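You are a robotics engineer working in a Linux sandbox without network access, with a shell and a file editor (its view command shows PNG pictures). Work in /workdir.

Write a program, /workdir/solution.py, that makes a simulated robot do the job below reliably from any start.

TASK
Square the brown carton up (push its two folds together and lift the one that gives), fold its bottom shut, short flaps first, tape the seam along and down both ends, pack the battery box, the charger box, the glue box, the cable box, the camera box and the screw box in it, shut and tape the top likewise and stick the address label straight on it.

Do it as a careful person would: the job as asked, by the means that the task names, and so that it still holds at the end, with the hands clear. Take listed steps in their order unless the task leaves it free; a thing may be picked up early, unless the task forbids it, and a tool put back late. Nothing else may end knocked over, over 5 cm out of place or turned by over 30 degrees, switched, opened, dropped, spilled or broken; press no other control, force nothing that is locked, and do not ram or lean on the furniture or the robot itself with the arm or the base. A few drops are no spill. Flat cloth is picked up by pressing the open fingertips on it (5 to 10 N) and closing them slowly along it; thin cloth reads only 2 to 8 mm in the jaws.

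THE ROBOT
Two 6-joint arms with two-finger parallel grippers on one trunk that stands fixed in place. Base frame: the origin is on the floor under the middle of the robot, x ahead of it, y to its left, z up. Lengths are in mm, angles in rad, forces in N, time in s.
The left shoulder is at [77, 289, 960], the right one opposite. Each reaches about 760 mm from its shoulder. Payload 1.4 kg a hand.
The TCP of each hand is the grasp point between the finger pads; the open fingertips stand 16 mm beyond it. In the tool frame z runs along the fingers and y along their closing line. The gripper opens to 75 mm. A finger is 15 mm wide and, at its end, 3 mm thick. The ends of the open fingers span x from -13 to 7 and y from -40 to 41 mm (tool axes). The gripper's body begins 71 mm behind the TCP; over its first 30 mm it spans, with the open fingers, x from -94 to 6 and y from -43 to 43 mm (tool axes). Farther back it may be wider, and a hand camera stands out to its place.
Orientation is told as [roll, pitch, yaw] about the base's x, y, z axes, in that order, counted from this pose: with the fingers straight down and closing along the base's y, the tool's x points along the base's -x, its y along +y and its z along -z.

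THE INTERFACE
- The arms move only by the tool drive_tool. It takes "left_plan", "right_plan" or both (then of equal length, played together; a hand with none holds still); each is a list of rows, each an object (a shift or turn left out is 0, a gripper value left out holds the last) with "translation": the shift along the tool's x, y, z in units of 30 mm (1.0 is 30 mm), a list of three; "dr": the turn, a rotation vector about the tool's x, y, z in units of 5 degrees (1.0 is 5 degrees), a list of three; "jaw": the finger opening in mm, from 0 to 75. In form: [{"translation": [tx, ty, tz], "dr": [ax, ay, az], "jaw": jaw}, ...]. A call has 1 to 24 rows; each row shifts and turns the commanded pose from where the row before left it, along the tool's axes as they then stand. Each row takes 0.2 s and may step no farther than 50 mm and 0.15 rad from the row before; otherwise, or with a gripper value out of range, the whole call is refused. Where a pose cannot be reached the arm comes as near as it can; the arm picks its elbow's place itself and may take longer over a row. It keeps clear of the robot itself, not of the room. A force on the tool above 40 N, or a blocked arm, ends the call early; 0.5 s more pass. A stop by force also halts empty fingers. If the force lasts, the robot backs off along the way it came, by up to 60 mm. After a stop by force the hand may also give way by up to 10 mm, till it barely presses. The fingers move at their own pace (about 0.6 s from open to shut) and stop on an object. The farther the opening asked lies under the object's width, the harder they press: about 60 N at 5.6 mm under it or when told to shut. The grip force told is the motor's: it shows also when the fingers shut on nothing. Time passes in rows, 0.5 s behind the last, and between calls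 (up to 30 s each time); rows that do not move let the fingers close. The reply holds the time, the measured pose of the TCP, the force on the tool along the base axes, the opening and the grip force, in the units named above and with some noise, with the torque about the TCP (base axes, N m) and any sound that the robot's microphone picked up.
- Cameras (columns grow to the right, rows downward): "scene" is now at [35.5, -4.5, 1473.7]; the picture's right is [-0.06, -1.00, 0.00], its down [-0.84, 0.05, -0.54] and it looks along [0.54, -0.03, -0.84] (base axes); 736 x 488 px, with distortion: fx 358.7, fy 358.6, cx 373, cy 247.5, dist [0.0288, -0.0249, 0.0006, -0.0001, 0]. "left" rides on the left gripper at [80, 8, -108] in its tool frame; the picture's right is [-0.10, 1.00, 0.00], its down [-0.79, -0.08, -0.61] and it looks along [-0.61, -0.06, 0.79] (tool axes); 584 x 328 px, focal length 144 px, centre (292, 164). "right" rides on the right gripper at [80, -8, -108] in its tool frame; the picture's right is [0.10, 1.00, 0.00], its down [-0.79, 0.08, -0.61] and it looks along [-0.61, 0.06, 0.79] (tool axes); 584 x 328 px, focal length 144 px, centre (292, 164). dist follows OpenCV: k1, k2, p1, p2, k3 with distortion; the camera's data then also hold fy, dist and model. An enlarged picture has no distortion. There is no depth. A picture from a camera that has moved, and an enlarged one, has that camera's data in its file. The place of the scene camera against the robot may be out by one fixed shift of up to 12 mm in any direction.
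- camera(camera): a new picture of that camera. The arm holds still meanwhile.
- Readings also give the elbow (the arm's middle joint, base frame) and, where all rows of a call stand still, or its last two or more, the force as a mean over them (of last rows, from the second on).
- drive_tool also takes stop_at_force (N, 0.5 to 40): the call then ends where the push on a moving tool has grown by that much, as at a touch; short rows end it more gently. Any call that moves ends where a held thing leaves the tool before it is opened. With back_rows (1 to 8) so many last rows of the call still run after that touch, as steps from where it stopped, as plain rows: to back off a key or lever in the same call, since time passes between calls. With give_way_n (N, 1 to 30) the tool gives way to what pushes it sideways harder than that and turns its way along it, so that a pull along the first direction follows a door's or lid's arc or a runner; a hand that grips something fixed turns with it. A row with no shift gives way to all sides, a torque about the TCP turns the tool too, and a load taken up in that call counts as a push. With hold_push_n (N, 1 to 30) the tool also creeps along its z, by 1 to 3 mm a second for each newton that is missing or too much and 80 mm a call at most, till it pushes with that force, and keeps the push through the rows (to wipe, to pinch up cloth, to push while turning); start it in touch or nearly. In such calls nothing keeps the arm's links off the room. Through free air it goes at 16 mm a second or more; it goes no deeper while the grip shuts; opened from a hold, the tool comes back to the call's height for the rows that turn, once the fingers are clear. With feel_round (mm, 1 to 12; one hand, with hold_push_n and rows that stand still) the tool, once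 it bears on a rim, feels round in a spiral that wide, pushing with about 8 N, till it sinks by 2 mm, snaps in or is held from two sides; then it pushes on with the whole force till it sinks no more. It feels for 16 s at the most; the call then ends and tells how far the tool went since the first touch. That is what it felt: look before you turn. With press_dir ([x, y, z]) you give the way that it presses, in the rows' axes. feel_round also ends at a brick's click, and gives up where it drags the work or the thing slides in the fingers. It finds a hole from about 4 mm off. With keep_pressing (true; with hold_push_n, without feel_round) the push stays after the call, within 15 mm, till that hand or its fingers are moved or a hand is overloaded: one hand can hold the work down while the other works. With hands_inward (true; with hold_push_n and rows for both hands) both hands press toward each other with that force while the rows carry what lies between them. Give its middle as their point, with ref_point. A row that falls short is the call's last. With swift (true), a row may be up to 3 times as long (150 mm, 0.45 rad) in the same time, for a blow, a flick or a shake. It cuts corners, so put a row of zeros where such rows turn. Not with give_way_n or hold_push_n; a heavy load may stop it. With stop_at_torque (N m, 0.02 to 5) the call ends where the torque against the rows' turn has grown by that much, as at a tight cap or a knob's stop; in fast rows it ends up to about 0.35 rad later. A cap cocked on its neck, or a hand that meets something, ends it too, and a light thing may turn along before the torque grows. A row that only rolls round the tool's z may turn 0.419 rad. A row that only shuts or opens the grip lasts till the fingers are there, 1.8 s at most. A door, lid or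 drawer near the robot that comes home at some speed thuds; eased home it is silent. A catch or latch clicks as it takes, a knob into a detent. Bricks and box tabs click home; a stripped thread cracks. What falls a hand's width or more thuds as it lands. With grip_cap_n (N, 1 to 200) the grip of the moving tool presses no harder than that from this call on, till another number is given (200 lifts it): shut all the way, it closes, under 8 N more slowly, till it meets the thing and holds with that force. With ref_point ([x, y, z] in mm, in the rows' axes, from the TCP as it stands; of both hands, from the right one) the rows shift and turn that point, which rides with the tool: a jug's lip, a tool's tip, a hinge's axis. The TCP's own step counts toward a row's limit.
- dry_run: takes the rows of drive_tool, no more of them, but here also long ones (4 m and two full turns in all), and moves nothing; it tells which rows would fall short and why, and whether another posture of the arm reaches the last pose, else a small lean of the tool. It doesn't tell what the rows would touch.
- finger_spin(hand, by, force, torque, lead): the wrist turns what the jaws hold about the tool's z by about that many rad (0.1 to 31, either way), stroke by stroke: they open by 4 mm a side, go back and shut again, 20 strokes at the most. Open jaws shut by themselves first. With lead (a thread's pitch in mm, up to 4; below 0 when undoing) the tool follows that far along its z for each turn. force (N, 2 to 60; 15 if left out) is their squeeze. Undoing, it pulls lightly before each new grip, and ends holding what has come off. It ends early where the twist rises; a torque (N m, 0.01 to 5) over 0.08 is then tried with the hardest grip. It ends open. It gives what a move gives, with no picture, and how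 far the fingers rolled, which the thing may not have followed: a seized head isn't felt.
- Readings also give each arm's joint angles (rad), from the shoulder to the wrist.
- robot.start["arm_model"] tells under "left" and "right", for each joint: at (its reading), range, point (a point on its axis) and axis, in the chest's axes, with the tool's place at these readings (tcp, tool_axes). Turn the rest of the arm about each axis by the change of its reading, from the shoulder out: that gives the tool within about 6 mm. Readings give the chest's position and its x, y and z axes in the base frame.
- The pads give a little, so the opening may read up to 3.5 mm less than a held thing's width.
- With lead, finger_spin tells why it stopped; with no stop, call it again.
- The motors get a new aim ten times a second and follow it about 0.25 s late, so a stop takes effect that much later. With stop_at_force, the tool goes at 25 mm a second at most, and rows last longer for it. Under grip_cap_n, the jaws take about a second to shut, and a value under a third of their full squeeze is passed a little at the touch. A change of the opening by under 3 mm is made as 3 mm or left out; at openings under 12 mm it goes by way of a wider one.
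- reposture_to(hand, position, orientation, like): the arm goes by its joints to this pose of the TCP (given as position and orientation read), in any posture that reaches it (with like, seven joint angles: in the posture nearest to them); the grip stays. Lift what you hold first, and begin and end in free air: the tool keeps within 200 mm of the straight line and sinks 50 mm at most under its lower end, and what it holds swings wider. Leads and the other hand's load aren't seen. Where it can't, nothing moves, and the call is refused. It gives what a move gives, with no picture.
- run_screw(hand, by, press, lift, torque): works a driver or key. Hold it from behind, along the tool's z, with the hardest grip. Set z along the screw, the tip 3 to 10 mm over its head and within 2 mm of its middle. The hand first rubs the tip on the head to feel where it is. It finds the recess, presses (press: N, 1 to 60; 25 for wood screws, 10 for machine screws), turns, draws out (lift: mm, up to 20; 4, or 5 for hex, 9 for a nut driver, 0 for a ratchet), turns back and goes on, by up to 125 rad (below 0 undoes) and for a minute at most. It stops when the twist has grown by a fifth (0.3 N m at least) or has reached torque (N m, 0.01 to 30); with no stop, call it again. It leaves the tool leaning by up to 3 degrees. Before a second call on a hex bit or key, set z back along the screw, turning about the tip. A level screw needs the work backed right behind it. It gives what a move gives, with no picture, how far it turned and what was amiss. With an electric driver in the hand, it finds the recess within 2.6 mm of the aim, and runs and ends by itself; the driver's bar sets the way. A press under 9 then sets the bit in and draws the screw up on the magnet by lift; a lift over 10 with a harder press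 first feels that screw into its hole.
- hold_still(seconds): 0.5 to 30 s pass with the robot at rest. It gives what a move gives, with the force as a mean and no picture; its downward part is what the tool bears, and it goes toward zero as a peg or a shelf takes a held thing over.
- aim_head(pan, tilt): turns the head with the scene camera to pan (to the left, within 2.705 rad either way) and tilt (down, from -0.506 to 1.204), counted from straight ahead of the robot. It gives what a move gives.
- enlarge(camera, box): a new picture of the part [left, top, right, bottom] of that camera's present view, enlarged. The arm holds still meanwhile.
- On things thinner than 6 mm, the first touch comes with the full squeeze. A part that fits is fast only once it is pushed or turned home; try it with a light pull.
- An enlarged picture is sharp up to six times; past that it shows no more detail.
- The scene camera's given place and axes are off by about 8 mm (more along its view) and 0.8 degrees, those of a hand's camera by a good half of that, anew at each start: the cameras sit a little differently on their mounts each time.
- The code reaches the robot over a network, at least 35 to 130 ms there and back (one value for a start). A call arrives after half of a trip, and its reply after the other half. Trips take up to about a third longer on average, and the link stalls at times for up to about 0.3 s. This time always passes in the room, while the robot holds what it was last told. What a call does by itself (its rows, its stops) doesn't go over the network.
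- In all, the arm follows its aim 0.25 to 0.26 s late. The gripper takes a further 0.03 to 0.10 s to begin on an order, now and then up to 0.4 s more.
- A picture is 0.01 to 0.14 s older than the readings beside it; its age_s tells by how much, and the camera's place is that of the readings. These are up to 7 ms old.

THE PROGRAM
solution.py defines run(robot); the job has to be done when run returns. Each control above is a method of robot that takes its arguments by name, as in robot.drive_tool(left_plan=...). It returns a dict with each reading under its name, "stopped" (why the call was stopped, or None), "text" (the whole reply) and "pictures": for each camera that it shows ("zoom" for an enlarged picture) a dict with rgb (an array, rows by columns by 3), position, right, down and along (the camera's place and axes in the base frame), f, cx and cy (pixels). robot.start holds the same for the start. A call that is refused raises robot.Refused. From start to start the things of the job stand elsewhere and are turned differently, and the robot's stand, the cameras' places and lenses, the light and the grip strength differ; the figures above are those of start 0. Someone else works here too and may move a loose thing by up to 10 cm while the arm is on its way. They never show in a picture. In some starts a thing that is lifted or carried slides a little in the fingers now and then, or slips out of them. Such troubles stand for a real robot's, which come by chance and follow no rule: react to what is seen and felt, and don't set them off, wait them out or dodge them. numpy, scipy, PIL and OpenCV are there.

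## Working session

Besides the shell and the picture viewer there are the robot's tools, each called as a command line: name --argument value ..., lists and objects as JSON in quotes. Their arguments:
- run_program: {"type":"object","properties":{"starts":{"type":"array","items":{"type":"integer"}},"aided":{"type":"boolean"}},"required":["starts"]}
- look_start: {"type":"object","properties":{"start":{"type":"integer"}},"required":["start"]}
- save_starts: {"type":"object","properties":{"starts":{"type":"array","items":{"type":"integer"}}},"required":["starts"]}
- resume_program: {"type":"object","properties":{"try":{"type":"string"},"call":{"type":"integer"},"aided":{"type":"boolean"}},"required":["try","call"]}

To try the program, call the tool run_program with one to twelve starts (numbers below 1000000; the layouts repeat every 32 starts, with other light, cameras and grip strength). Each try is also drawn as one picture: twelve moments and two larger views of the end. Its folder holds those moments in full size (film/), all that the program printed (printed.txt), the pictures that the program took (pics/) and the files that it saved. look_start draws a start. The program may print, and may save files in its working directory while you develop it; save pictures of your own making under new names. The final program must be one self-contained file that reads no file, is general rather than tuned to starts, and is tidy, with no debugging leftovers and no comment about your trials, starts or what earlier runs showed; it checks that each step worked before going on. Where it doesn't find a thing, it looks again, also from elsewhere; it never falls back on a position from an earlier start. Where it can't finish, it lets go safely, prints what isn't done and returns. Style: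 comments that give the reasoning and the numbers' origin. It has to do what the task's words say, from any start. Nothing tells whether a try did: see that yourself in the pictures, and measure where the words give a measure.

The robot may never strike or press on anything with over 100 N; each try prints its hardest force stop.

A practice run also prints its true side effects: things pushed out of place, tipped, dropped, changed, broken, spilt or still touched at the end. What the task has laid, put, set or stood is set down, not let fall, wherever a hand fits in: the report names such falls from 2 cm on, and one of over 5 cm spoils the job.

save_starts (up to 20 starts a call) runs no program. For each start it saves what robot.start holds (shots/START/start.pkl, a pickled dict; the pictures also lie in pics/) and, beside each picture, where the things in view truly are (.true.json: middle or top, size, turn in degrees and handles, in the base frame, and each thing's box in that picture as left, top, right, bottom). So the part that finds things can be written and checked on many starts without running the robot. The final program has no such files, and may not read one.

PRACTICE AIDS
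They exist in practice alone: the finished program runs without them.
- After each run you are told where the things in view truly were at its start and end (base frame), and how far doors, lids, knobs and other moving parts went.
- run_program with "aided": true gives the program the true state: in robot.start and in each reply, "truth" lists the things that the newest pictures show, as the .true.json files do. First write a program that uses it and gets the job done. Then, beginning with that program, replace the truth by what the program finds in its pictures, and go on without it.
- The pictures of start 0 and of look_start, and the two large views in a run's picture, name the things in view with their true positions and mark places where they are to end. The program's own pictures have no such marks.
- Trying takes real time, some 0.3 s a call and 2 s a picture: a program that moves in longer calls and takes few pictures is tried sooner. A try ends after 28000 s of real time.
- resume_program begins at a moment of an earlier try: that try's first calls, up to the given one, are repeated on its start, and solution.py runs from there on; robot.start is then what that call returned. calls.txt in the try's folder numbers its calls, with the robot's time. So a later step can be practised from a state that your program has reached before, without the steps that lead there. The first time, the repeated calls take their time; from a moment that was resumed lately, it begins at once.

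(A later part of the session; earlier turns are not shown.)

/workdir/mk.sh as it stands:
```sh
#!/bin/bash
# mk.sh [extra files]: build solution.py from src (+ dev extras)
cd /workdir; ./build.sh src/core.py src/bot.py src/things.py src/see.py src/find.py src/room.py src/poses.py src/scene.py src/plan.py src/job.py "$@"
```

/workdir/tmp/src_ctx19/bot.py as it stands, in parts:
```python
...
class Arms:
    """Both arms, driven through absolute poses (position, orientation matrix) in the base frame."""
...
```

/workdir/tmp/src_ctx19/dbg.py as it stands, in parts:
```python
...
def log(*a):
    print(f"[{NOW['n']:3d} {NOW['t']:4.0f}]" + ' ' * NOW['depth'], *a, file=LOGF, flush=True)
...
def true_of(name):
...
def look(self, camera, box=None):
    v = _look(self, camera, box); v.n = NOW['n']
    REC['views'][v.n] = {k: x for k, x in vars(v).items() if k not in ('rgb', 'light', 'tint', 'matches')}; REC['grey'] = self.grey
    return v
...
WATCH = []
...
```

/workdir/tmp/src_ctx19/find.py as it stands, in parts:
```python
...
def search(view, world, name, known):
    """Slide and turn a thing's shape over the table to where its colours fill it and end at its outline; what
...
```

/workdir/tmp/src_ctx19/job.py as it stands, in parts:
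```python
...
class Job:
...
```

View /workdir/runs/112_start1038/film.png

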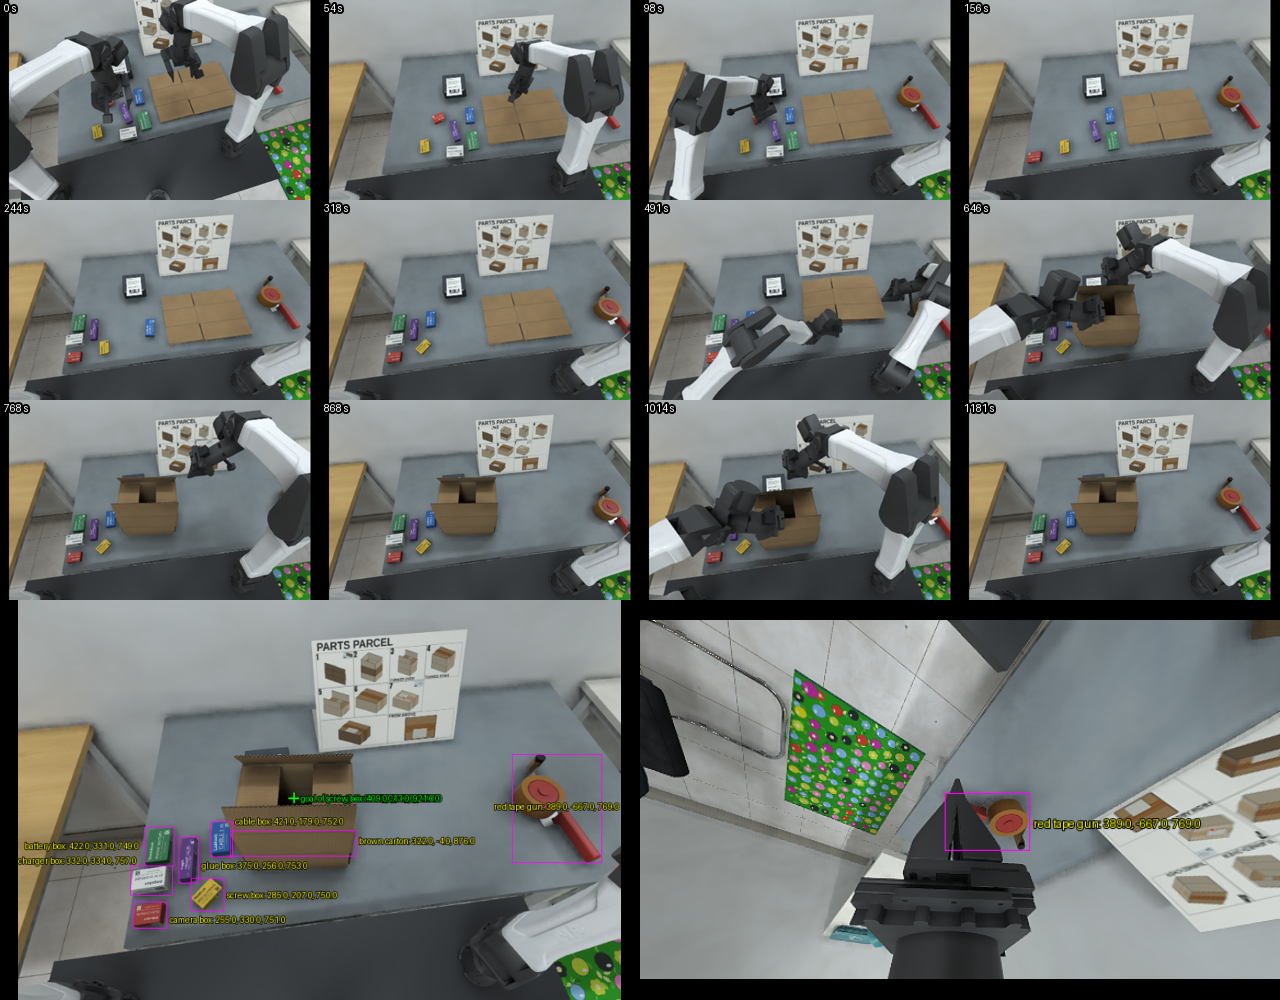

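```bash
cd /workdir && grep -n 'PLAN\|=====\|crease_long\|FIT carton' runs/112_start1038/log.txt | cut -c1-200 | head -40; awk '/> crease_long_flaps/{c++} c==1' runs/112_start1038/log.txt | head -42 | cut -c1-190
```

```text
1:[  0    0] ===== look round
6:[  6   10]  FIT carton 0.89 [6] [ 389.4 -193.2   -0.8    2.     0.     0.     0.     0.     0.     0.     0.     0.     0. ] | true 
49:[ 42   81] PLAN [340.  -5.   0.] [ 400. -115.   41.] [340.  -5.   0.] [ 470. -220.   -8.] table [ 186. -955.  806.  374.] board [ 675.  -314.5   -0.8]
59:[ 42   81] ===== make room
258:[192  312] ===== square the carton up
261:[195  318] FIT carton 1.00 [195] [ 378.4 -205.7   -0.7    2.     0.     0.     0.     0.     0.     0.     0.     0.     0. ] | true 
283:[210  354] FIT carton 0.97 [210] [ 464.8 -224.9   -7.7    2.     0.     0.     0.     0.     0.     0.     0.     0.     0. ] | true 
288:[213  364]   FIT carton 1.00 [213] [ 467.2 -225.9   -7.4    2.     0.     0.     0.     0.     0.     0.     0.     0.     0. ] | true 
308:[233  393]  FIT carton 0.97 [233] [ 474.2 -216.5   -5.    36.2    0.     0.     0.     0.     0.     0.     0.     0.     0. ] | true 
319:[242  419] FIT carton 0.51 [242] [ 476.2 -208.2   -4.1   20.3    0.     0.     0.     0.     0.     0.     0.     0.     0. ] | true 
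320:[242  419] FIT carton 0.28 [242] [ 470.7 -210.5   -3.8   54.2    0.     0.     0.     0.     0.     0.     0.     0.     0. ] | true 
321:[242  419] FIT carton 1.00 [242] [ 476.4 -208.    -4.1   12.4    0.     0.     0.     0.     0.     0.     0.     0.     0. ] | true 
343:[257  455] FIT carton 0.99 [257] [ 470.9 -216.2   -7.     1.9    0.     0.     0.     0.     0.     0.     0.     0.     0. ] | true 
348:[260  465]   FIT carton 1.00 [260] [ 472.2 -216.1   -7.     1.9    0.     0.     0.     0.     0.     0.     0.     0.     0. ] | true 
368:[280  495]  FIT carton 0.93 [280] [ 477.3 -208.6   -4.9   38.9    0.     0.     0.     0.     0.     0.     0.     0.     0. ] | true 
381:[294  542] FIT carton 0.90 [294] [ 479.9 -206.    -4.5   93.1    0.     0.     0.     0.     0.     0.     0.     0.     0. ] | true 
382:[294  542] FIT carton 0.26 [294] [ 503.2 -204.4   -3.2   59.8    0.     0.     0.     0.     0.     0.     0.     0.     0. ] | true 
383:[294  542] FIT carton 0.34 [294] [ 480.1 -200.8   -1.8   16.3    0.     0.     0.     0.     0.     0.     0.     0.     0. ] | true 
384:[294  542] FIT carton 0.33 [294] [ 478.8 -200.5   -1.7    2.6    0.     0.     0.     0.     0.     0.     0.     0.     0. ] | true 
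385:[294  542] ===== turn its bottom up
386:[295  542] FIT carton 0.92 [295] [ 479.9 -206.2   -4.5   93.1    0.     0.     0.     0.     0.     0.     0.     0.     0. ] | true 
398:[301  555]  FIT carton 0.84 [300, 301] [ 480.4 -206.4   -4.3   92.4    0.     0.     0.     0.     0.     0.     0.     0.     0. ] | true 
413:[316  581] FIT carton 0.98 [316] [338.3  -0.8   2.6  86.4  -0.1   0.9  -0.3   0.    0.    0.    0.    0.    1. ] | true 
414:[316  581] ===== fold the bottom flaps
415:[317  581] FIT carton 0.99 [317] [338.2  -0.7   2.6  86.4  -0.1   0.7  -0.1   0.    0.    0.    0.    0.    1. ] | true 
419:[320  592]  FIT carton 0.95 [320] [338.2  -0.6   2.7  86.4  -0.1   0.7  -0.1   0.    0.    0.    0.    0.    1. ] | true 
435:[337  625]  FIT carton 0.99 [337] [339.2   1.    2.   87.7  86.7  -0.5  86.4  -2.2   0.    0.    0.    0.    1. ] | true 
436:[337  625] > crease_long_flaps
440:[341  638]  FIT carton 0.99 [341] [339.3   1.3   2.   87.7  90.   -0.5  90.   -2.2   0.    0.    0.    0.    1. ] | true 
464:[366  682]  FIT carton 0.09 [366] [353.6 -13.8   2.4  85.1  90.   51.1  90.   42.5   0.    0.    0.    0.    1. ] | true 
465:[366  682]  FIT carton 0.09 [366] [353.6 -13.8   2.4  85.1  90.   51.1  90.   42.5   0.    0.    0.    0.    1. ] | true 
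466:[366  682]  FIT carton 0.12 [366] [363.  -21.1   1.   87.9  90.   56.   90.   10.6   0.    0.    0.    0.    1. ] | true 
467:[366  682]  FIT carton 0.11 [366] [349.7  10.5   5.3  86.3  90.   54.8  90.   -1.3   0.    0.    0.    0.    1. ] | true 
468:[366  682]  FIT carton 0.07 [366] [344.2  10.9   1.6  88.1  90.   25.   90.   53.    0.    0.    0.    0.    1. ] | true 
469:[366  682]  FIT carton 0.06 [366] [344.8  10.6   1.2  87.5  90.   25.   90.   25.    0.    0.    0.    0.    1. ] | true 
470:[366  682]  FIT carton 0.15 [366] [355.3   9.2   8.2  86.8  90.   25.   90.    1.7   0.    0.    0.    0.    1. ] | true 
471:[366  682]  FIT carton 0.07 [366] [344.2  10.9   1.6  88.1  90.    0.   90.   53.    0.    0.    0.    0.    1. ] | true 
472:[366  682]  FIT carton 0.07 [366] [348.6  10.    3.5  87.2  90.    0.   90.   25.    0.    0.    0.    0.    1. ] | true 
473:[366  682]  FIT carton 0.10 [366] [352.6   9.6   6.2  86.6  90.    0.   90.   -0.7   0.    0.    0.    0.    1. ] | true 
474:[368  684]  FIT carton 0.89 [368] [394.6 -18.9  -8.6  88.6  90.   28.7  90.   52.2   0.    0.    0.    0.    1. ] | true 
[337  625] > crease_long_flaps
[338  631]  m24 l:[ 254   74 1042] lag[-26 -71 -13] P[0 0 0] w0 
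[339  632]  m4 l:[ 228    1 1029] lag[0 2 0] P[0 0 0] w0 
[340  638]  m24 r:[ 452   -8 1029] lag[-1 -3  0] P[0 0 0] w0 
[341  638]  FIT carton 0.99 [341] [339.3   1.3   2.   87.7  90.   -0.5  90.   -2.2   0.    0.    0.    0.    1. ] | true 
[342  640]  m3 l:[227   1 995] lag[ 1  3 -1] P[0 0 0] w0 r:[449  -9 991] lag[ 1 -2  3] P[0 0 0] w0 
[343  640]  m1 l:[228   4 991] lag[0 0 3] P[0 0 0] w0 r:[449 -10 992] lag[ 2 -1  2] P[0 0 0] w0 
[344  641]  m1 l:[228   3 993] lag[0 0 1] P[0 0 0] w0 r:[451 -12 994] lag[0 0 0] P[0 0 0] w0 
[345  642]  m3 l:[251   4 995] lag[-8  0  1] P[2 0 0] w0 r:[430 -10 999] lag[ 6 -1 -3] P[-2  0  0] w0 
[346  644]  m2 l:[265   6 995] lag[-10  -2   1] P[5 0 0] w0 r:[414 -12 998] lag[ 9  0 -2] P[-5  0  0] w0 
[347  644]  m2 l:[267   4 993] lag[0 0 1] P[3 0 0] w0 r:[414 -14 998] lag[-3  1 -3] P[-3  0 -1] w0 
[348  646]  m2 l:[273   3 990] lag[7 2 0] P[ 3  0 -1] w0 r:[406 -16 995] lag[-7  3 -5] P[-3  0 -2] w0 
[349  646]  m2 l:[273   3 990] lag[6 2 0] P[ 4  0 -1] w0 r:[404 -16 994] lag[-4  3 -3] P[-5  0 -3] w0 
[350  648]  m2 l:[280   4 983] lag[11  2  1] P[ 4  0 -3] w0 r:[390 -15 986] lag[-1  1 -2] P[-5  0 -5] w0 
[351  649]  m2 l:[283   5 983] lag[7 0 1] P[ 6  0 -3] w0 r:[389 -16 983] lag[0 2 2] P[-5  0 -5] w0 
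[352  650]  m2 l:[300  15 963] lag[ 0 -9 13] P[ 6  0 -5] w0 r:[377 -21 966] lag[ 2  8 11] P[-4  0 -6] w0 
[353  651]  m2 l:[317  17 964] lag[-17 -11  13] P[ 6  0 -3] w0 r:[355 -28 953] lag[25 14 23] P[-2  0 -4] w0 
[354  652]  m2 l:[315   9 963] lag[-8 -3  3] P[ 2  0 -1] w0 r:[372 -19 960] lag[1 5 6] P[ 1  0 -2] w0 
[355  653]  m2 l:[313   8 950] lag[-1 -2  5] P[ 1  0 -1] w0 r:[370 -20 951] lag[-3  6  4] P[ 1  0 -1] w0 
[356  654]  m2 l:[315   4 949] lag[-1  2 -5] P[ 0  0 -1] w0 r:[371 -19 943] lag[-6  5  0] P[ 1  0 -1] w0 
[357  655]  m2 l:[316  -1 949] lag[ -2   7 -17] P[ 0  0 -2] w0 r:[370 -19 929] lag[-5  5  3] P[ 1  0 -1] w0 
[358  656]  m2 l:[316  -1 948] lag[ -2   7 -16] P[-1  0 -5] w0 r:[369 -18 929] lag[-5  4  3] P[ 1  0 -1] w0 
[359  657]  m2 l:[314  -1 947] lag[  0   7 -15] P[-1  0 -8] w0 LEAD83/0.12 r:[369 -18 928] lag[-4  4  4] P[ 1  0 -1] w0 
[360  658]  m2 l:[314   0 946] lag[  0   6 -14] P[ 0  0 -9] w0 LEAD85/0.13 r:[366 -27 915] lag[-1 13 17] P[ 0  0 -9] w0 
[362  667]  m2 l:[317  -1 949] lag[ -2   7 -17] P[0 0 0] w0 r:[368 -21 920] lag[-3  7 12] P[0 0 0] w0 
[363  672]  m21 l:[ 268  154 1025] lag[-1  1  0] P[0 0 0] w0 r:[ 413 -162 1023] lag[-1  0  1] P[0 0 0] w0 
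[364  677]  m23 l:[154 540 983] lag[-2  2  1] P[0 0 0] w0 
[365  682]  m23 r:[ 151 -543  984] lag[0 0 0] P[0 0 0] w0 
[366  682]  FIT carton 0.09 [366] [353.6 -13.8   2.4  85.1  90.   51.1  90.   42.5   0.    0.    0.    0.    1. ] | true 
[366  682]  FIT carton 0.09 [366] [353.6 -13.8   2.4  85.1  90.   51.1  90.   42.5   0.    0.    0.    0.    1. ] | true 
[366  682]  FIT carton 0.12 [366] [363.  -21.1   1.   87.9  90.   56.   90.   10.6   0.    0.    0.    0.    1. ] | true 
[366  682]  FIT carton 0.11 [366] [349.7  10.5   5.3  86.3  90.   54.8  90.   -1.3   0.    0.    0.    0.    1. ] | true 
[366  682]  FIT carton 0.07 [366] [344.2  10.9   1.6  88.1  90.   25.   90.   53.    0.    0.    0.    0.    1. ] | true 
[366  682]  FIT carton 0.06 [366] [344.8  10.6   1.2  87.5  90.   25.   90.   25.    0.    0.    0.    0.    1. ] | true 
[366  682]  FIT carton 0.15 [366] [355.3   9.2   8.2  86.8  90.   25.   90.    1.7   0.    0.    0.    0.    1. ] | true 
[366  682]  FIT carton 0.07 [366] [344.2  10.9   1.6  88.1  90.    0.   90.   53.    0.    0.    0.    0.    1. ] | true 
[366  682]  FIT carton 0.07 [366] [348.6  10.    3.5  87.2  90.    0.   90.   25.    0.    0.    0.    0.    1. ] | true 
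[366  682]  FIT carton 0.10 [366] [352.6   9.6   6.2  86.6  90.    0.   90.   -0.7   0.    0.    0.    0.    1. ] | true 
[368  684]  FIT carton 0.89 [368] [394.6 -18.9  -8.6  88.6  90.   28.7  90.   52.2   0.    0.    0.    0.    1. ] | true 
[368  684]  FIT carton 0.89 [368] [394.4 -19.2  -8.6  88.8  90.   28.7  90.   50.    0.    0.    0.    0.    1. ] | true 
[368  684]  FIT carton 0.94 [368] [394.5 -18.8  -8.6  88.6  90.   28.7  90.   20.9   0.    0.    0.    0.    1. ] | true 
[368  684]  FIT carton 0.97 [368] [394.5 -18.9  -8.5  88.6  90.   28.7  90.   12.5   0.    0.    0.    0.    1. ] | true 
```

```bash
cd /workdir && ls runs/112_start1038/film; awk '/> crease_long_flaps/{c++} c==1' runs/112_start1024/log.txt | head -26 | cut -c1-150; grep -n 'EXC\|> ' runs/112_start1038/log.txt | sed -n '/crease/,$p' | cut -c1-120 | head -50
```

```text
00_0s.png
01_54s.png
02_98s.png
03_156s.png
04_244s.png
05_318s.png
06_491s.png
07_646s.png
08_768s.png
09_868s.png
10_1014s.png
11_1181s.png
[248  444] > crease_long_flaps
[249  450]  m24 l:[ 292   28 1050] lag[  0 -56 -21] P[0 0 0] w0 
[250  451]  m3 l:[ 292  -24 1024] lag[ 0 -4  5] P[0 0 0] w0 
[251  456]  m23 r:[ 511  -52 1024] lag[-1  1  6] P[0 0 0] w0 
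[252  456]  FIT carton 0.99 [252] [401.4 -34.9  -0.2  89.4  90.    1.5  90.   -0.8   0.    0.    0.    0.    1. ] | true 
[253  458]  m3 l:[292 -26 992] lag[ 0 -2  2] P[0 0 0] w0 r:[513 -52 995] lag[-2  0  0] P[0 0 0] w0 
[254  459]  m1 l:[292 -28 992] lag[0 0 3] P[0 0 0] w0 
[255  459]  m1 l:[295 -26 995] lag[-3 -2  0] P[0 0 0] w0 
[256  461]  m3 l:[314 -26 996] lag[-7 -3 -1] P[2 0 0] w0 r:[494 -49 998] lag[ 1 -2 -2] P[-2  0  0] w0 
[257  462]  m2 l:[329 -23 997] lag[-10  -5  -1] P[5 0 0] w0 r:[478 -51 998] lag[ 6 -1 -3] P[-5  0  0] w0 
[258  463]  m2 l:[329 -24 995] lag[ 2 -5 -1] P[ 3  0 -1] w0 r:[477 -52 997] lag[-5  0 -3] P[-4  0 -1] w0 
[259  464]  m2 l:[335 -25 992] lag[ 7 -4 -2] P[ 3  0 -2] w0 r:[462 -51 991] lag[-2 -1 -1] P[-4  0 -3] w0 
[260  465]  m2 l:[338 -26 990] lag[ 5 -3  0] P[ 5  0 -2] w0 r:[459 -52 987] lag[2 0 2] P[-5  0 -3] w0 
[261  466]  m2 l:[348 -27 985] lag[ 5 -2 -1] P[ 5  0 -4] w0 r:[456 -52 986] lag[-6  1 -2] P[-4  0 -4] w0 
[262  467]  m2 l:[362 -28 976] lag[1 0 0] P[ 5  0 -5] w0 r:[441 -51 974] lag[-1  0  2] P[-4  0 -5] w0 
[263  468]  m2 l:[369 -29 964] lag[0 0 1] P[ 4  0 -6] w0 r:[434 -50 964] lag[ 0 -1  2] P[-3  0 -6] w0 
[264  469]  m2 l:[373 -25 950] lag[ 1 -4  4] P[ 2  0 -6] w0 r:[429 -50 954] lag[ 0 -1  1] P[-2  0 -6] w0 
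[265  470]  m2 l:[377 -26 940] lag[-1 -3  3] P[ 1  0 -6] w0 r:[426 -50 943] lag[ 0 -1  0] P[-1  0 -6] w0 
[266  471]  m2 l:[380 -29 933] lag[-3  0 -1] P[ 0  0 -5] w0 r:[427 -51 929] lag[-1  0  3] P[ 1  0 -6] w0 
[267  472]  m2 l:[380 -29 932] lag[-3  0  0] P[ 0  0 -9] w0 r:[426 -52 928] lag[0 1 4] P[ 0  0 -9] w0 
[269  480]  m2 l:[387 -33 939] lag[-10   5  -7] P[0 0 0] w0 r:[431 -47 935] lag[-5 -4 -3] P[0 0 0] w0 
[270  485]  m21 l:[ 338  122 1023] lag[-3 -1  1] P[0 0 0] w0 r:[ 468 -201 1022] lag[-1  0  2] P[0 0 0] w0 
[271  490]  m23 l:[152 545 981] lag[-1 -3  3] P[0 0 0] w0 
[272  496]  m23 r:[ 155 -542  985] lag[-3  0 -1] P[0 0 0] w0 
[273  496]  FIT carton 0.97 [273] [403.4 -40.6  -7.6  91.7  90.   53.3  90.   53.2   0.    0.    0.    0.    1. ] | true 
[273  496] ===== tape the bottom
436:[337  625] > crease_long_flaps
479:[369  684]  EXC crease_long_flaps Failed('a long flap springs back too far')
480:[369  684] > back_off
496:[375  693] > carry
497:[375  693]  > keep_room
516:[389  720] > crease_long_flaps
558:[419  775]  EXC crease_long_flaps Failed('a long flap springs back too far')
559:[419  775] > back_off
566:[425  785] > carry
567:[425  785]  > keep_room
587:[440  812] > crease_long_flaps
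629:[470  868]  EXC crease_long_flaps Failed('a long flap springs back too far')
630:[470  868] > back_off
637:[476  878] > carry
638:[476  878]  > keep_room
658:[491  905] > crease_long_flaps
701:[522  962]  EXC crease_long_flaps Failed('a long flap springs back too far')
702:[522  962] > back_off
709:[528  972] > carry
710:[528  972]  > keep_room
729:[542  998] > crease_long_flaps
770:[572 1054]  EXC crease_long_flaps Failed('a long flap springs back too far')
771:[572 1054] > back_off
787:[578 1064] > carry
788:[578 1064]  > keep_room
808:[593 1091] > crease_long_flaps
851:[624 1148]  EXC crease_long_flaps Failed('a long flap springs back too far')
852:[624 1148] > back_off
857:[627 1155] > return_gun
858:[627 1155]  > take gun
870:[638 1169]  > put right [ 381.3 -673.5    4.5]
```

```bash
cd /workdir && awk '/> crease_long_flaps/{c++} c==2' runs/112_start1038/log.txt | grep -v 'FIT carton 0\.[0-7]' | head -34 | cut -c1-150; sed -n 1,42p src/poses.py
```

```text
[389  720] > crease_long_flaps
[390  725]  m24 l:[ 240   51 1052] lag[ -3 -50 -20] P[0 0 0] w0 
[391  727]  m3 l:[ 239    2 1027] lag[-1 -1  5] P[0 0 0] w0 
[392  732]  m23 r:[ 440  -23 1031] lag[ 1 -1  1] P[0 0 0] w0 
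[393  732]  FIT carton 0.97 [393] [339.2  -6.5  -0.7  91.3  90.   29.1  90.    5.5   0.    0.    0.    0.    1. ] | true 
[394  733]  m3 l:[238  -1 998] lag[-1  1 -2] P[0 0 0] w0 r:[440 -22 993] lag[ 1 -2  3] P[0 0 0] w0 
[395  734]  m1 r:[441 -24 997] lag[1 0 0] P[0 0 0] w0 
[396  735]  m1 l:[237   0 993] lag[1 1 4] P[0 0 0] w0 
[397  736]  m3 l:[265   0 999] lag[-12   1  -3] P[2 0 0] w0 r:[418 -24 995] lag[8 0 1] P[-2  0  0] w0 
[398  737]  m2 l:[284   0 998] lag[-21   0  -3] P[ 5  0 -1] w0 r:[396 -24 991] lag[19  0  4] P[-5  0 -1] w0 
[399  738]  m2 l:[280  -2 991] lag[-5  3  1] P[ 1  0 -1] w0 r:[400 -24 994] lag[ 4  0 -2] P[-1  0  0] w0 
[400  739]  m2 l:[283  -3 985] lag[2 3 2] P[ 0  0 -1] w0 r:[396 -23 992] lag[-3  0 -4] P[-1  0 -1] w0 
[401  740]  m2 l:[286  -3 981] lag[8 3 0] P[ 0  0 -2] w0 r:[389 -23 984] lag[-5  0 -3] P[-1  0 -2] w0 
[402  741]  m2 l:[289  -2 969] lag[14  2  4] P[ 1  0 -2] w0 r:[381 -24 976] lag[-5  0 -2] P[-2  0 -3] w0 
[403  742]  m2 l:[307   5 964] lag[-5 -5  9] P[ 3  0 -2] w0 r:[363 -31 961] lag[13  7 12] P[-2  0 -3] w0 
[404  744]  m2 l:[316   1 960] lag[-7 -2  3] P[ 2  0 -1] w0 r:[369 -28 958] lag[1 5 6] P[ 0  0 -1] w0 
[405  744]  m2 l:[314   2 948] lag[-1 -3  5] P[ 1  0 -1] w0 r:[367 -27 949] lag[0 4 5] P[ 1  0 -1] w0 
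[406  746]  m2 l:[317  -3 949] lag[-3  3 -6] P[ 0  0 -1] w0 r:[366 -28 939] lag[-2  5  4] P[ 1  0 -1] w0 
[407  747]  m2 l:[317  -5 949] lag[ -2   5 -17] P[ 0  0 -2] w0 r:[369 -26 931] lag[-6  3  1] P[ 1  0 -1] w0 
[408  748]  m2 l:[316  -5 949] lag[ -1   5 -17] P[-1  0 -6] w0 r:[369 -27 927] lag[-5  4  5] P[ 1  0 -1] w0 
[409  749]  m2 l:[314  -5 947] lag[  0   5 -15] P[-1  0 -8] w0 LEAD86/0.12 r:[369 -27 926] lag[-5  4  6] P[ 0  0 -1] w0 
[410  750]  m2 l:[315  -4 945] lag[ -1   4 -13] P[ 0  0 -9] w0 LEAD87/0.12 r:[368 -32 919] lag[-4  9 13] P[ 0  0 -9] w0 
[412  758]  m2 l:[318  -6 950] lag[ -3   6 -18] P[0 0 0] w0 r:[371 -29 923] lag[-7  6  9] P[0 0 0] w0 
[413  763]  m21 l:[ 277  149 1024] lag[-2  1  0] P[0 0 0] w0 r:[ 403 -173 1022] lag[ 1 -1  3] P[0 0 0] w0 
[414  768]  m23 l:[154 541 984] lag[-2  2  0] P[0 0 0] w0 
[415  774]  m22 r:[ 152 -541  983] lag[ 0 -2  1] P[0 0 0] w0 
[418  775]  FIT carton 0.86 [418] [397.8 -15.9  -7.   89.3  90.   29.1  90.   52.1   0.    0.    0.    0.    1. ] | true 
[418  775]  FIT carton 0.86 [418] [397.8 -15.8  -7.   89.3  90.   29.1  90.   52.1   0.    0.    0.    0.    1. ] | true 
[418  775]  FIT carton 0.92 [418] [397.8 -15.8  -7.   89.3  90.   29.1  90.   21.1   0.    0.    0.    0.    1. ] | true 
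[418  775]  FIT carton 0.92 [418] [397.7 -15.9  -7.   89.4  90.   29.   90.   20.8   0.    0.    0.    0.    1. ] | true 
[418  775]  FIT carton 1.00 [418] [397.8 -16.   -7.   89.4  90.   29.1  90.    5.4   0.    0.    0.    0.    1. ] | true 
[419  775]  FIT carton 0.98 [419] [399.1 -16.1  -7.3  89.7  90.   29.3  90.    5.2   0.    0.    0.    0.    1. ] | true 
[419  775]  EXC crease_long_flaps Failed('a long flap springs back too far')
[419  775] > back_off


# ---------------------------------------------------------------- the hands' poses at the carton

def ledge_pose(place, ahead, height):
    """The left fingertip's corner at the near edge of the flat carton, leant so far that the rising flap misses
    it; leant more to the right where the carton is hard to reach."""
    return tip_at(local(place, ahead, -16, height), leaning(place[2], 34, -np.clip(25 - (place[1] + 150) / 4, 25, 45), 90), TIP_CORNER)


def lifting_pose(place, angle, table=TABLE + 2.5):
    """The right fingers as a wedge under the right fold; as that rises they move to the face of its wall."""
    R = leaning(place[2] - 12, 10, 40)
    at_fold = local(place, -35, -HALF_LONG - 172 * cos(angle), table + 2 + 172 * sin(angle)) + R[:, 2] * min(4 + angle, 25)
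    on_wall = local(place, -20, -HALF_LONG - 150 * cos(angle) - 8 * sin(angle), table + 2 + 150 * sin(angle) - 8 * cos(angle))
    return tip_at(at_fold + (on_wall - at_fold) * np.clip((angle - 60) / 30, 0, 1), R)


def poke_pose(hand, stop, lean, off=0.0):
    """A shut fingertip on an end wall. A stop is the point between the fingertips, the carton's yaw and how far it
    has been tipped; the lean is forward and inward."""
    (point, yaw, tipped), side = stop, SIDE[hand]
    return tip_at(point + turn(Z, yaw) @ Y * side * (HALF_LONG + 3 + off), leaning(yaw, lean[0] - tipped, -lean[1] * side))


def short_flap_pose(hand, place, top, angle, off=3.0):
    """A fingertip outside a short flap. Past 100 degrees it moves toward the crease and stands more upright,
    to stay clear of the end wall."""
    side, past = SIDE[hand], max(angle - 100, 0)
    arm = 68 - 0.3 * past
    point = local(place, 0, side * (HALF_LONG + 1 - arm * sin(angle) + off * cos(angle)), top - 4 + arm * cos(angle) + off * sin(angle))
    return tip_at(point, leaning(place[2], 5, -side * (28 - 0.3 * past), 90 * side))


def long_flap_pose(hand, place, top, angle, off=3.0):
    """The left fingertip outside the near long flap, the right one outside the far flap, leant as its reach needs."""
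    side, arm = SIDE[hand], 67 - 0.12 * max(angle - 50, 0)
    point = local(place, -side * (HALF_WIDE + 2 - arm * sin(angle) + off * cos(angle)), 11 * side - 5, top - 1 + arm * cos(angle) + off * sin(angle))
    forward = 10 if hand == "left" else np.clip(6 + (math.hypot(place[0] + 25, place[1] + 280) - 450) / 2.5, 6, 24)
    return tip_at(point, leaning(place[2], forward, -48 * side, 90 * side))
```

```bash
cd /workdir && cat > tmp/creasestat.py <<'E'
import sys,re,glob
import numpy as np
for run in sys.argv[1:]:
  for d in sorted(glob.glob(f'runs/{run}_start*')):
    try: L=open(d+'/log.txt').read().split('\n')
    except: continue
    out=[]
    for i,l in enumerate(L):
        if '> crease_long_flaps' in l:
            fits=[];j=i+1
            while j<len(L) and '=====' not in L[j] and '> ' not in L[j]:
                m=re.search(r'FIT carton ([\d.]+) \[[\d, ]+\] \[([^\]]+)\]',L[j])
                if m: fits.append((float(m[1]),np.array(m[2].split(),float)))
                j+=1
            if len(fits)>1:
                a=fits[0][1]; b=max(fits[1:],key=lambda f:f[0])[1]; k=4 if a[-1]==1 else 8
                out.append(f"dx{b[0]-a[0]:+.0f} dy{b[1]-a[1]:+.0f} t{b[2]-a[2]:+.0f} w{a[3]:.0f}>{b[3]:.0f} f{b[k+1]:.0f}/{b[k+3]:.0f}")
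    print(d[5:],' | '.join(out[:3]))
E
python3 tmp/creasestat.py 105 111 112
```

```text
105_start17 dx-2 dy-7 t-7 w90>92 f54/54 | dx+2 dy-0 t-3 w91>91 f54/54
105_start19 dx+1 dy-10 t-8 w88>92 f53/53 | dx-3 dy-1 t-1 w88>88 f52/53
105_start20 dx+4 dy-6 t-8 w88>90 f52/51 | dx-0 dy-0 t-0 w88>88 f51/52
105_start28 dx+0 dy-7 t-6 w90>92 f53/52 | dx-2 dy-1 t-1 w92>92 f53/54
105_start30 dx-4 dy-2 t-3 w92>92 f53/54 | dx+0 dy-3 t-1 w90>90 f54/54
105_start4 dx+1 dy-10 t-9 w88>92 f54/54 | dx-5 dy-0 t-2 w92>92 f54/54
105_start5 
105_start7 dx+5 dy-4 t-6 w90>90 f54/53 | dx-3 dy-1 t-1 w90>90 f53/54
111_start1 dx-1 dy-4 t-4 w90>91 f54/51 | dx-4 dy-0 t-1 w88>88 f50/52
111_start12 dx-1 dy-8 t-6 w90>92 f52/52 | dx-2 dy-2 t-1 w88>88 f52/53
111_start46 dx+0 dy-8 t-8 w88>91 f54/54 | dx-1 dy-1 t-1 w91>91 f54/55
111_start5 dx-3 dy-4 t-6 w90>92 f53/51 | dx-2 dy-1 t-0 w90>90 f51/53
111_start50 dx-0 dy-7 t-7 w88>92 f52/48 | dx-1 dy-1 t-1 w91>91 f50/52
111_start6 dx+1 dy-8 t-9 w88>91 f54/54 | dx+1 dy-0 t-2 w90>90 f54/54
111_start8 dx+2 dy-6 t-7 w90>92 f54/53 | dx-2 dy-0 t-1 w89>89 f54/54
111_start9 dx-2 dy-5 t-6 w90>92 f53/52 | dx-3 dy-1 t-1 w90>90 f52/53
112_start1024 dx+2 dy-6 t-7 w89>92 f53/53 | dx-1 dy-0 t-0 w91>91 f54/54
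112_start1025 dx+1 dy-3 t-6 w88>90 f54/53 | dx-4 dy-1 t-1 w88>88 f52/53
112_start1026 dx+6 dy-6 t-8 w88>91 f53/50 | dx-4 dy+0 t-2 w90>90 f49/51
112_start1027 dx+1 dy-10 t-10 w88>92 f52/53 | dx-2 dy-1 t-1 w89>89 f53/53
112_start1034 
112_start1035 dx-1 dy-4 t-7 w91>92 f52/51 | dx-2 dy-0 t-1 w88>88 f53/53
112_start1037 dx+0 dy-7 t-8 w88>91 f52/50 | dx+1 dy-0 t-2 w89>90 f50/52
112_start1038 dx+57 dy-20 t-11 w88>89 f29/5 | dx+59 dy-10 t-6 w91>89 f29/5 | dx+59 dy-13 t-8 w89>89 f30/5
```

```bash
cd /workdir && cat > tmp/shortstat.py <<'E'
import sys,re,glob
import numpy as np
for run in sys.argv[1:]:
  for d in sorted(glob.glob(f'runs/{run}_start*')):
    try: L=open(d+'/log.txt').read().split('\n')
    except: continue
    out=[]
    for i,l in enumerate(L):
        if '> fold_short_flaps' in l:
            fits=[];j=i+1;deep=''
            while j<len(L) and '=====' not in L[j] and '> ' not in L[j]:
                m=re.search(r'FIT carton ([\d.]+) \[[\d, ]+\] \[([^\]]+)\](.*)',L[j])
                if m: fits.append((float(m[1]),np.array(m[2].split(),float),m[3]))
                j+=1
            if len(fits)>1:
                s,b,t=max(fits[1:],key=lambda f:f[0]); k=4 if b[-1]==1 else 8
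                tr=re.findall(r'([lr]%s=\d+)'%('b' if k==4 else 't'),t)
                out.append(f"w{b[3]:.1f} s{b[k]:.1f}/{b[k+2]:.1f} {' '.join(tr)}")
    print(d[5:],' | '.join(out[:3]))
E
python3 tmp/shortstat.py 105 111 112
```

```text
105_start17 w89.7 s87.6/86.5  | w90.9 s87.8/86.5 
105_start19 w88.5 s86.9/86.6  | w88.2 s87.6/86.2 
105_start20 w88.0 s87.1/86.5  | w88.1 s88.0/86.6 
105_start28 w90.4 s87.7/85.0  | w91.5 s87.5/86.0 
105_start30 w92.0 s87.8/86.1 rb=90 | w90.0 s88.0/87.5 
105_start4 w87.7 s86.6/85.3  | w92.1 s87.4/86.5 
105_start5 
105_start7 w89.6 s86.1/88.2  | w89.5 s86.7/86.2 
111_start1 w90.4 s86.1/87.6  | w87.7 s87.8/87.5 
111_start12 w89.6 s87.6/85.3  | w87.6 s88.0/86.9 
111_start46 w87.8 s87.8/86.7 rb=87 | w91.0 s88.0/86.4 rt=92
111_start5 w90.3 s87.0/84.6  | w90.3 s87.7/86.8 
111_start50 w88.1 s87.3/84.1  | w90.6 s88.0/86.6 
111_start6 w88.2 s86.0/87.1  | w90.5 s87.2/87.7 
111_start8 w89.8 s86.8/85.1  | w88.8 s87.5/86.7 
111_start9 w90.0 s87.4/85.0  | w90.1 s88.0/87.3 
112_start1024 w89.4 s84.6/85.8  | w91.3 s87.2/87.1 
112_start1025 w88.5 s86.5/87.6  | w88.4 s87.7/85.9 
112_start1026 w88.0 s84.8/85.2  | w89.9 s87.8/86.9 
112_start1027 w88.1 s86.4/86.5  | w88.8 s87.8/86.1 
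112_start1034 
112_start1035 w91.0 s87.7/84.8  | w88.2 s87.8/86.3 
112_start1037 w88.2 s86.5/86.3  | w89.4 s88.0/86.7 
112_start1038 w87.7 s86.7/86.4 
```

```bash
cd /workdir && cat rs.sh tmp/x_a.py tmp/x_f.py tmp/x_s.py; sed -n '/def together/,/def /p;/def lag/,/def /p;/def settle/,/def /p' src/bot.py
```

```text
#!/bin/bash
# rs.sh "RUN RUN.." "step name" [files]: build for resume_program at the start of that step of these runs (prints the call numbers)
cd /workdir; t=$1; s=$2; shift; shift
python3 - "$t" "$s" <<'P'
import pickle,base64,sys,glob
out=[]
for r in sys.argv[1].split():
  for d in sorted(glob.glob(f'/workdir/runs/{r}*')):
    found=[x for x in pickle.load(open(d+'/rec.pkl','rb'))['states'] if x[1]==sys.argv[2]]
    if not found: continue
    n,name,st=found[0]
    t=[float(l[1:l.index(']')].split()[1]) for l in open(d+'/log.txt') if '===== '+name in l][0]
    out.append((t,name,base64.b64encode(st)));print(d,'call',n,'t',t)
open('/workdir/tmp/old.py','w').write(f'OLDS={out!r}\n')
P
./mk.sh src/dbg.py tmp/old.py "$@"
_sg=Job.see_gun_in_hand
def see_gun_in_hand(self):
    r=_sg(self);self.scene.look('scene');WATCH[:]=[watch_roller];return r
Job.see_gun_in_hand=see_gun_in_hand
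_put=Job.put
def put(self,*a):
    WATCH[:]=[];_put(self,*a)
Job.put=put
_tp=Scene.sees_tape
def sees_tape(self,top):
    r=_tp(self,top);log('TAPE',r);return r
Scene.sees_tape=sees_tape
_fs=Job.fold
def fold(self,*a):
    _fs(self,*a);log('FOLDED',true_of('carton'))
Job.fold=fold
_st2=Job.steps
def steps(self):
    s=_st2(self); self.arms.start_afresh(); return s
Job.steps=steps
STOP_AFTER='turn its bottom up'
    def lag(self, hand):
        """How far the working point is short of its goal."""
        return self.spot(hand, self.goal(hand)) - self.spot(hand)

    def play(self, paths, jaw=None, push=None, **options):
    def together(self, pose_of, push_of=None, **options):
        """Both hands go straight to their poses; pose and push are functions of the hand."""
        self.follow(both(lambda hand: [pose_of(hand)]), push=push_of and both(push_of), **options)

    def shift(self, hand, by, **options):
    def settle(self, *hands, within=1.5, tries=4):
        """In free air: lead each joint on by what it still lacks."""
        for _ in range(tries):
            off = [h for h in hands if np.any(np.array(apart(self.pose(h), self.goal(h))) > (within, max(0.6, within / 2)))]
            if not off:
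                return
            for hand in off:
                arm = self.arm[hand]
                lack = arm.q - read_joints(self.reply, hand)
                lack[np.abs(lack) < (0.0015, 0.0015, 0.0015, 0.003, 0.003, 0.005)] = 0
                arm.trim = np.clip(arm.trim + lack * np.array([arm.drag < -0.9, arm.drag > 0.9]), -TRIM_LIMIT, TRIM_LIMIT)
                arm.drag = np.where(lack != 0, np.sign(lack), arm.drag)
            self.play({h: [self.goal(h)] for h in off})

    def spot(self, hand, pose=None):
```

```bash
cd /workdir && cat > tmp/x_c.py <<'E'
WATCH[:]=[watch_carton]
_fo=Job.fold
def fold(self,*a):
    _tg=Arms.together
    def tg(s,*aa,**k):
        _tg(s,*aa,**k); self.scene.look('scene'); log('   TRUE',true_of('carton'))
    if a[3]==5: Arms.together=tg
    try: _fo(self,*a)
    finally: Arms.together=_tg
Job.fold=fold
WATCH[:]=[]
STOP_AFTER='fold the bottom flaps'
_at2=Job.attempt
def attempt(self,name,step):
    log('=====',name)
    try: step()
    except Failed as e: print(e)
    return False
Job.attempt=attempt
Job.return_gun=lambda s:None
E
./rs.sh "112_start1038" "fold the bottom flaps" tmp/x_c.py; sed -n '/def back_off/,$p' src/job.py
```

```text
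/workdir/runs/112_start1038 call 316 t 581.0
    def back_off(self):
        """Stop pushing, then draw the hands back along their fingers and up; out of the carton straight up."""
        arms = self.arms
        arms.play(both(lambda hand: [arms.pose(hand)] * 3), push=both(lambda hand: 0 * Z))
        for hand in HANDS:
            if not self.holds(hand):
                self.forget(hand)
            p, R = arms.goal(hand)
            if hand == "left" and self.tipped == 3 and p[2] < TOP[3] + 60 and gap(np.array([(*p, 0)]), [self.scene.block_of("carton")]) < -15 \
                    and self.carton[self.flaps(short=True)].max() < 45:
                arms.line(hand, self.over_carton(), step=12)
                continue
            options = [(p - back * R[:, 2] + up * Z, R) for back, up in ((35, 35), (0, 45), (40, 0), (0, 0))]
            if self.held.get(hand, "-")[0] == "gun" and abs(R[2, 2]) < 0.5:
                # The roller comes off an end wall first.
                outward = turn(Z, self.carton[2]) @ Y
                outward *= np.sign(outward @ (arms.spot(hand) - local(self.carton, 0, 0, 0)))
                options = [(p + out * outward + up * Z, R) for out, up in ((25, 70), (0, 70), (0, 0))]
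            arms.line(hand, best_of(options, lambda pose: 1 + self.scene.room(hand, pose, []))[0], step=12)

    def attempt(self, name, step):
        """Each step begins by looking, so after a mishap it can simply be begun again."""
        for _ in range(6):
            try:
                step()
                return True
            except (Failed, self.robot.Refused) as trouble:
                print(f"{name}: {trouble}")
            try:
                self.back_off()
            except (Failed, self.robot.Refused) as trouble:
                print(f"backing off: {trouble}")
        return False


def run(robot):
    job = Job(robot)
    steps = job.steps()
    while steps and job.attempt(*steps[0]):
        del steps[0]
    tidying = [("put the tape gun back", job.return_gun)] * (job.gun_home is not None) + [("clear the hands", job.free_hands)]
    steps += [step for step in tidying if not job.attempt(*step)]
    print("Not done: " + "; ".join(name for name, _ in steps) if steps else "The parcel is packed, taped and labelled.")
```

resume_program --try "runs/112_start1038" --call 316 --aided true

```text
start 1038: the program ran to its end; ended at 686 s after 65 calls; force stops 0; side effects: none; picture: runs/113_start1038/film.png
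truly, at the start (base frame, mm): battery box middle [285.0, -15.0, 749.0], turned 2.0 degrees; brown carton inside top [345.0, -205.0, 828.0], turned -90.0 degrees; charger box middle [240.0, 65.0, 757.0], turned -93.0 degrees; glue box middle [343.0, 63.0, 753.0], turned 13.0 degrees; cable box middle [415.0, -15.0, 752.0], turned -2.0 degrees; camera box middle [421.0, 141.0, 751.0], turned 111.0 degrees; screw box middle [286.0, 201.0, 750.0], turned 6.0 degrees; address label middle [565.0, 50.0, 815.0], turned -90.0 degrees; brown carton left wall middle [390.0, -170.0, 749.0], turned to 2.0 degrees (shut 90.0, open 0.0); brown carton left bottom flap middle [300.0, -170.0, 749.0], turned to 0.0 degrees (shut 90.0, open 0.0); brown carton front bottom flap middle [296.0, -205.0, 742.0], turned to 0.0 degrees (shut 90.0, open 0.0); brown carton left top flap middle [480.0, -170.0, 749.0], turned to 0.0 degrees (shut 90.0, open 0.0); brown carton front top flap middle [484.0, -205.0, 742.0], turned to 0.0 degrees (shut 90.0, open 0.0); brown carton back wall middle [390.0, -375.0, 752.0], turned to 178.0 degrees (shut 90.0, open 0.0); brown carton back bottom flap middle [296.0, -375.0, 752.0], turned to 0.0 degrees (shut 90.0, open 0.0); brown carton back top flap middle [484.0, -375.0, 752.0], turned to 0.0 degrees (shut 90.0, open 0.0)
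truly, at the end (base frame, mm): brown carton middle [318.0, -11.0, 876.0], turned -98.0 degrees; battery box middle [423.0, 331.0, 749.0], turned 0.0 degrees; brown carton inside top [404.0, -23.0, 921.0], turned -98.0 degrees; charger box middle [334.0, 332.0, 757.0], turned 91.0 degrees; glue box middle [377.0, 256.0, 753.0], turned 0.0 degrees; cable box middle [421.0, 180.0, 752.0], turned 0.0 degrees; camera box middle [255.0, 330.0, 751.0], turned 90.0 degrees; screw box middle [284.0, 207.0, 750.0], turned -45.0 degrees; address label middle [565.0, 50.0, 815.0], turned -90.0 degrees; red tape gun middle [317.0, -727.0, 769.0], turned 6.0 degrees
truly, parts that move: brown carton left wall turns from 90 (shut) to 0 (open) degrees: 2 at the start, 2 to 135 on the way, 90 at the end; brown carton left bottom flap turns from 90 (shut) to 0 (open) degrees: 0 at the start, -0.5 to 152.6 on the way, 90.1 at the end; brown carton front bottom flap turns from 90 (shut) to 0 (open) degrees: 0 at the start, -1.7 to 26.9 on the way, 9.5 at the end; brown carton left top flap turns from 90 (shut) to 0 (open) degrees: 0 at the start, 0 to 0 on the way, 0 at the end; brown carton front top flap turns from 90 (shut) to 0 (open) degrees: 0 at the start, 0 to 0.9 on the way, 0.9 at the end; brown carton back wall turns from 90 (shut) to 0 (open) degrees: 178 at the start, 45 to 178 on the way, 90 at the end; brown carton back bottom flap turns from 90 (shut) to 0 (open) degrees: 0 at the start, -1.5 to 62.2 on the way, 29.6 at the end; brown carton back top flap turns from 90 (shut) to 0 (open) degrees: 0 at the start, 0 to 0.3 on the way, 0.3 at the end
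a long flap springs back too far
Not done: fold the bottom flaps; tape the bottom; stand it upright; pack the battery box; pack the charger box; pack the glue box; pack the cable box; pack the camera box; pack the screw box; fold the top flaps; tape the top; stick the label on; put the tape gun back; clear the hands
```

```bash
cd /workdir && awk '/> crease_long_flaps/{c++} c==1' runs/113_start1038/log.txt | grep -v 'FIT carton 0\.[0-7]' | sed -n 5,36p | cut -c1-150; ls runs/113_start1038/pics | head -40 | tr '\n' ' '
```

```text
[ 27  638]  FIT carton 0.98 [27] [338.8   1.3   2.1  87.7  90.    0.2  90.   -2.4   0.    0.    0.    0.    1. ] | true inside [346.0, 2.0, 921.0] -87
[ 28  639]  m3 l:[227   0 993] lag[0 3 1] P[0 0 0] w0 r:[449  -8 992] lag[ 2 -2  2] P[0 0 0] w0 
[ 29  640]  m1 l:[228   3 990] lag[-1  0  4] P[0 0 0] w0 r:[449 -10 993] lag[ 2 -1  1] P[0 0 0] w0 
[ 30  641]  m1 l:[227   3 994] lag[0 1 0] P[0 0 0] w0 
[ 31  642]  m3 l:[251   4 994] lag[-8  0  1] P[2 0 0] w0 r:[431 -13 996] lag[4 1 0] P[-2  0  0] w0 
[ 32  643]  m2 l:[265   8 994] lag[-11  -4   2] P[5 0 0] w0 r:[414 -14 996] lag[10  2  0] P[-5  0  0] w0 
[ 33  643]     TRUE inside [346.0, -5.0, 921.0] -96.0 lb=90 lw=92 fb=7 bb=11 rb=87 rw=92 
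[ 34  644]  m2 l:[267   6 992] lag[ 0 -1  2] P[3 0 0] w0 r:[415 -16 996] lag[-3  4 -1] P[-3  0  0] w0 
[ 35  644]     TRUE inside [347.0, -6.0, 921.0] -96.0 lb=90 lw=92 fb=8 bb=12 rb=87 rw=92 
[ 36  646]  m2 l:[271   4 987] lag[8 1 3] P[ 3  0 -1] w0 r:[405 -17 993] lag[-6  5 -3] P[-4  0 -1] w0 
[ 37  646]     TRUE inside [349.0, -8.0, 921.0] -97.0 lb=90 lw=92 fb=11 bb=18 rb=87 rw=92 
[ 38  647]  m2 l:[276   4 982] lag[13  1  2] P[ 4  0 -2] w0 r:[399 -17 990] lag[-10   4  -5] P[-4  0 -3] w0 
[ 39  647]     TRUE inside [350.0, -8.0, 921.0] -97.0 lb=90 lw=92 fb=15 bb=24 rb=88 rw=92 
[ 40  648]  m2 l:[282   5 982] lag[8 1 2] P[ 6  0 -2] w0 r:[389 -18 983] lag[-1  5  1] P[-6  0 -4] w0 
[ 41  648]     TRUE inside [353.0, -9.0, 921.0] -99.0 lb=90 lw=92 fb=16 bb=36 rb=87 rw=92 
[ 42  649]  m2 l:[300   5 977] lag[-1  1  0] P[ 7  0 -3] w0 r:[371 -19 965] lag[ 8  5 11] P[-5  0 -5] w0 
[ 43  649]     TRUE inside [364.0, -9.0, 921.0] -101.0 lb=90 lw=91 fb=27 bb=62 rb=87 rw=91 
[ 44  650]  m2 l:[320  16 952] lag[-13 -10  14] P[ 6  0 -4] w0 r:[352 -24 947] lag[20 11 20] P[-3  0 -4] w0 
[ 45  650]     TRUE inside [405.0, -16.0, 921.0] -98.0 lb=90 lw=89 fb=8 bb=30 rb=87 rw=89 
[ 46  652]  m2 l:[319  13 946] lag[-8 -7 10] P[ 3  0 -2] w0 r:[367 -20 948] lag[0 6 7] P[ 1  0 -1] w0 
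[ 47  652]     TRUE inside [405.0, -17.0, 921.0] -98.0 lb=90 lw=89 fb=9 bb=30 rb=87 rw=89 
[ 48  653]  m2 l:[319   8 947] lag[-5 -1 -3] P[ 1  0 -1] w0 r:[370 -17 942] lag[-5  4  2] P[ 1  0 -1] w0 
[ 49  653]     TRUE inside [407.0, -19.0, 921.0] -97.0 lb=90 lw=89 fb=10 bb=30 rb=87 rw=89 
[ 50  654]  m2 l:[318   4 946] lag[ -4   3 -14] P[ 0  0 -1] w0 r:[376 -17 936] lag[-11   3  -4] P[ 1  0 -1] w0 
[ 51  654]     TRUE inside [407.0, -21.0, 921.0] -97.0 lb=90 lw=90 fb=10 bb=30 rb=87 rw=90 
[ 52  655]  m2 l:[317   4 945] lag[ -3   3 -13] P[-1  0 -4] w0 r:[375 -16 934] lag[-11   2  -2] P[-1  0 -2] w0 
[ 53  655]     TRUE inside [407.0, -21.0, 921.0] -97.0 lb=90 lw=90 fb=10 bb=30 rb=87 rw=90 
[ 54  656]  m2 l:[315   3 944] lag[ -1   3 -12] P[-1  0 -7] w0 r:[374 -16 934] lag[-10   2  -2] P[-2  0 -2] w0 
[ 55  656]     TRUE inside [407.0, -21.0, 921.0] -97.0 lb=90 lw=90 fb=10 bb=30 rb=87 rw=90 
[ 56  658]  m2 l:[316   5 942] lag[ -2   1 -10] P[ 0  0 -9] w0 LEAD82/0.12 r:[373 -24 918] lag[-9 11 14] P[ 0  0 -9] w0 
[ 58  666]  m2 l:[317   3 946] lag[ -3   4 -14] P[0 0 0] w0 r:[375 -22 921] lag[-11   8  11] P[0 0 0] w0 
[ 59  671]  m21 l:[ 267  153 1023] lag[-1  2  1] P[0 0 0] w0 r:[ 411 -161 1023] lag[ 1 -1  2] P[0 0 0] w0 
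363_zoom.json 363_zoom.png 365_scene.json 365_scene.png 366_zoom.json 366_zoom.png 369_zoom.json 369_zoom.png 387_zoom.json 387_zoom.png 391_zoom.json 391_zoom.png 397_scene.json 397_scene.png 399_scene.json 399_scene.png 401_scene.json 401_scene.png 403_scene.json 403_scene.png 405_scene.json 405_scene.png 407_scene.json 407_scene.png 409_scene.json 409_scene.png 411_scene.json 411_scene.png 413_scene.json 413_scene.png 415_scene.json 415_scene.png 417_scene.json 417_scene.png 419_scene.json 419_scene.png 426_zoom.json 426_zoom.png 428_scene.json 428_scene.png 
```

```bash
cd /workdir && cat > tmp/x_h.py <<'E'
_hold=Arms.hold
def hold(self,s): return _hold(self, 8 if s==4 else s)
Arms.hold=hold
E
./rs.sh "112_start1038" "fold the bottom flaps" tmp/x_c.py tmp/x_h.py
```

```text
/workdir/runs/112_start1038 call 316 t 581.0
```

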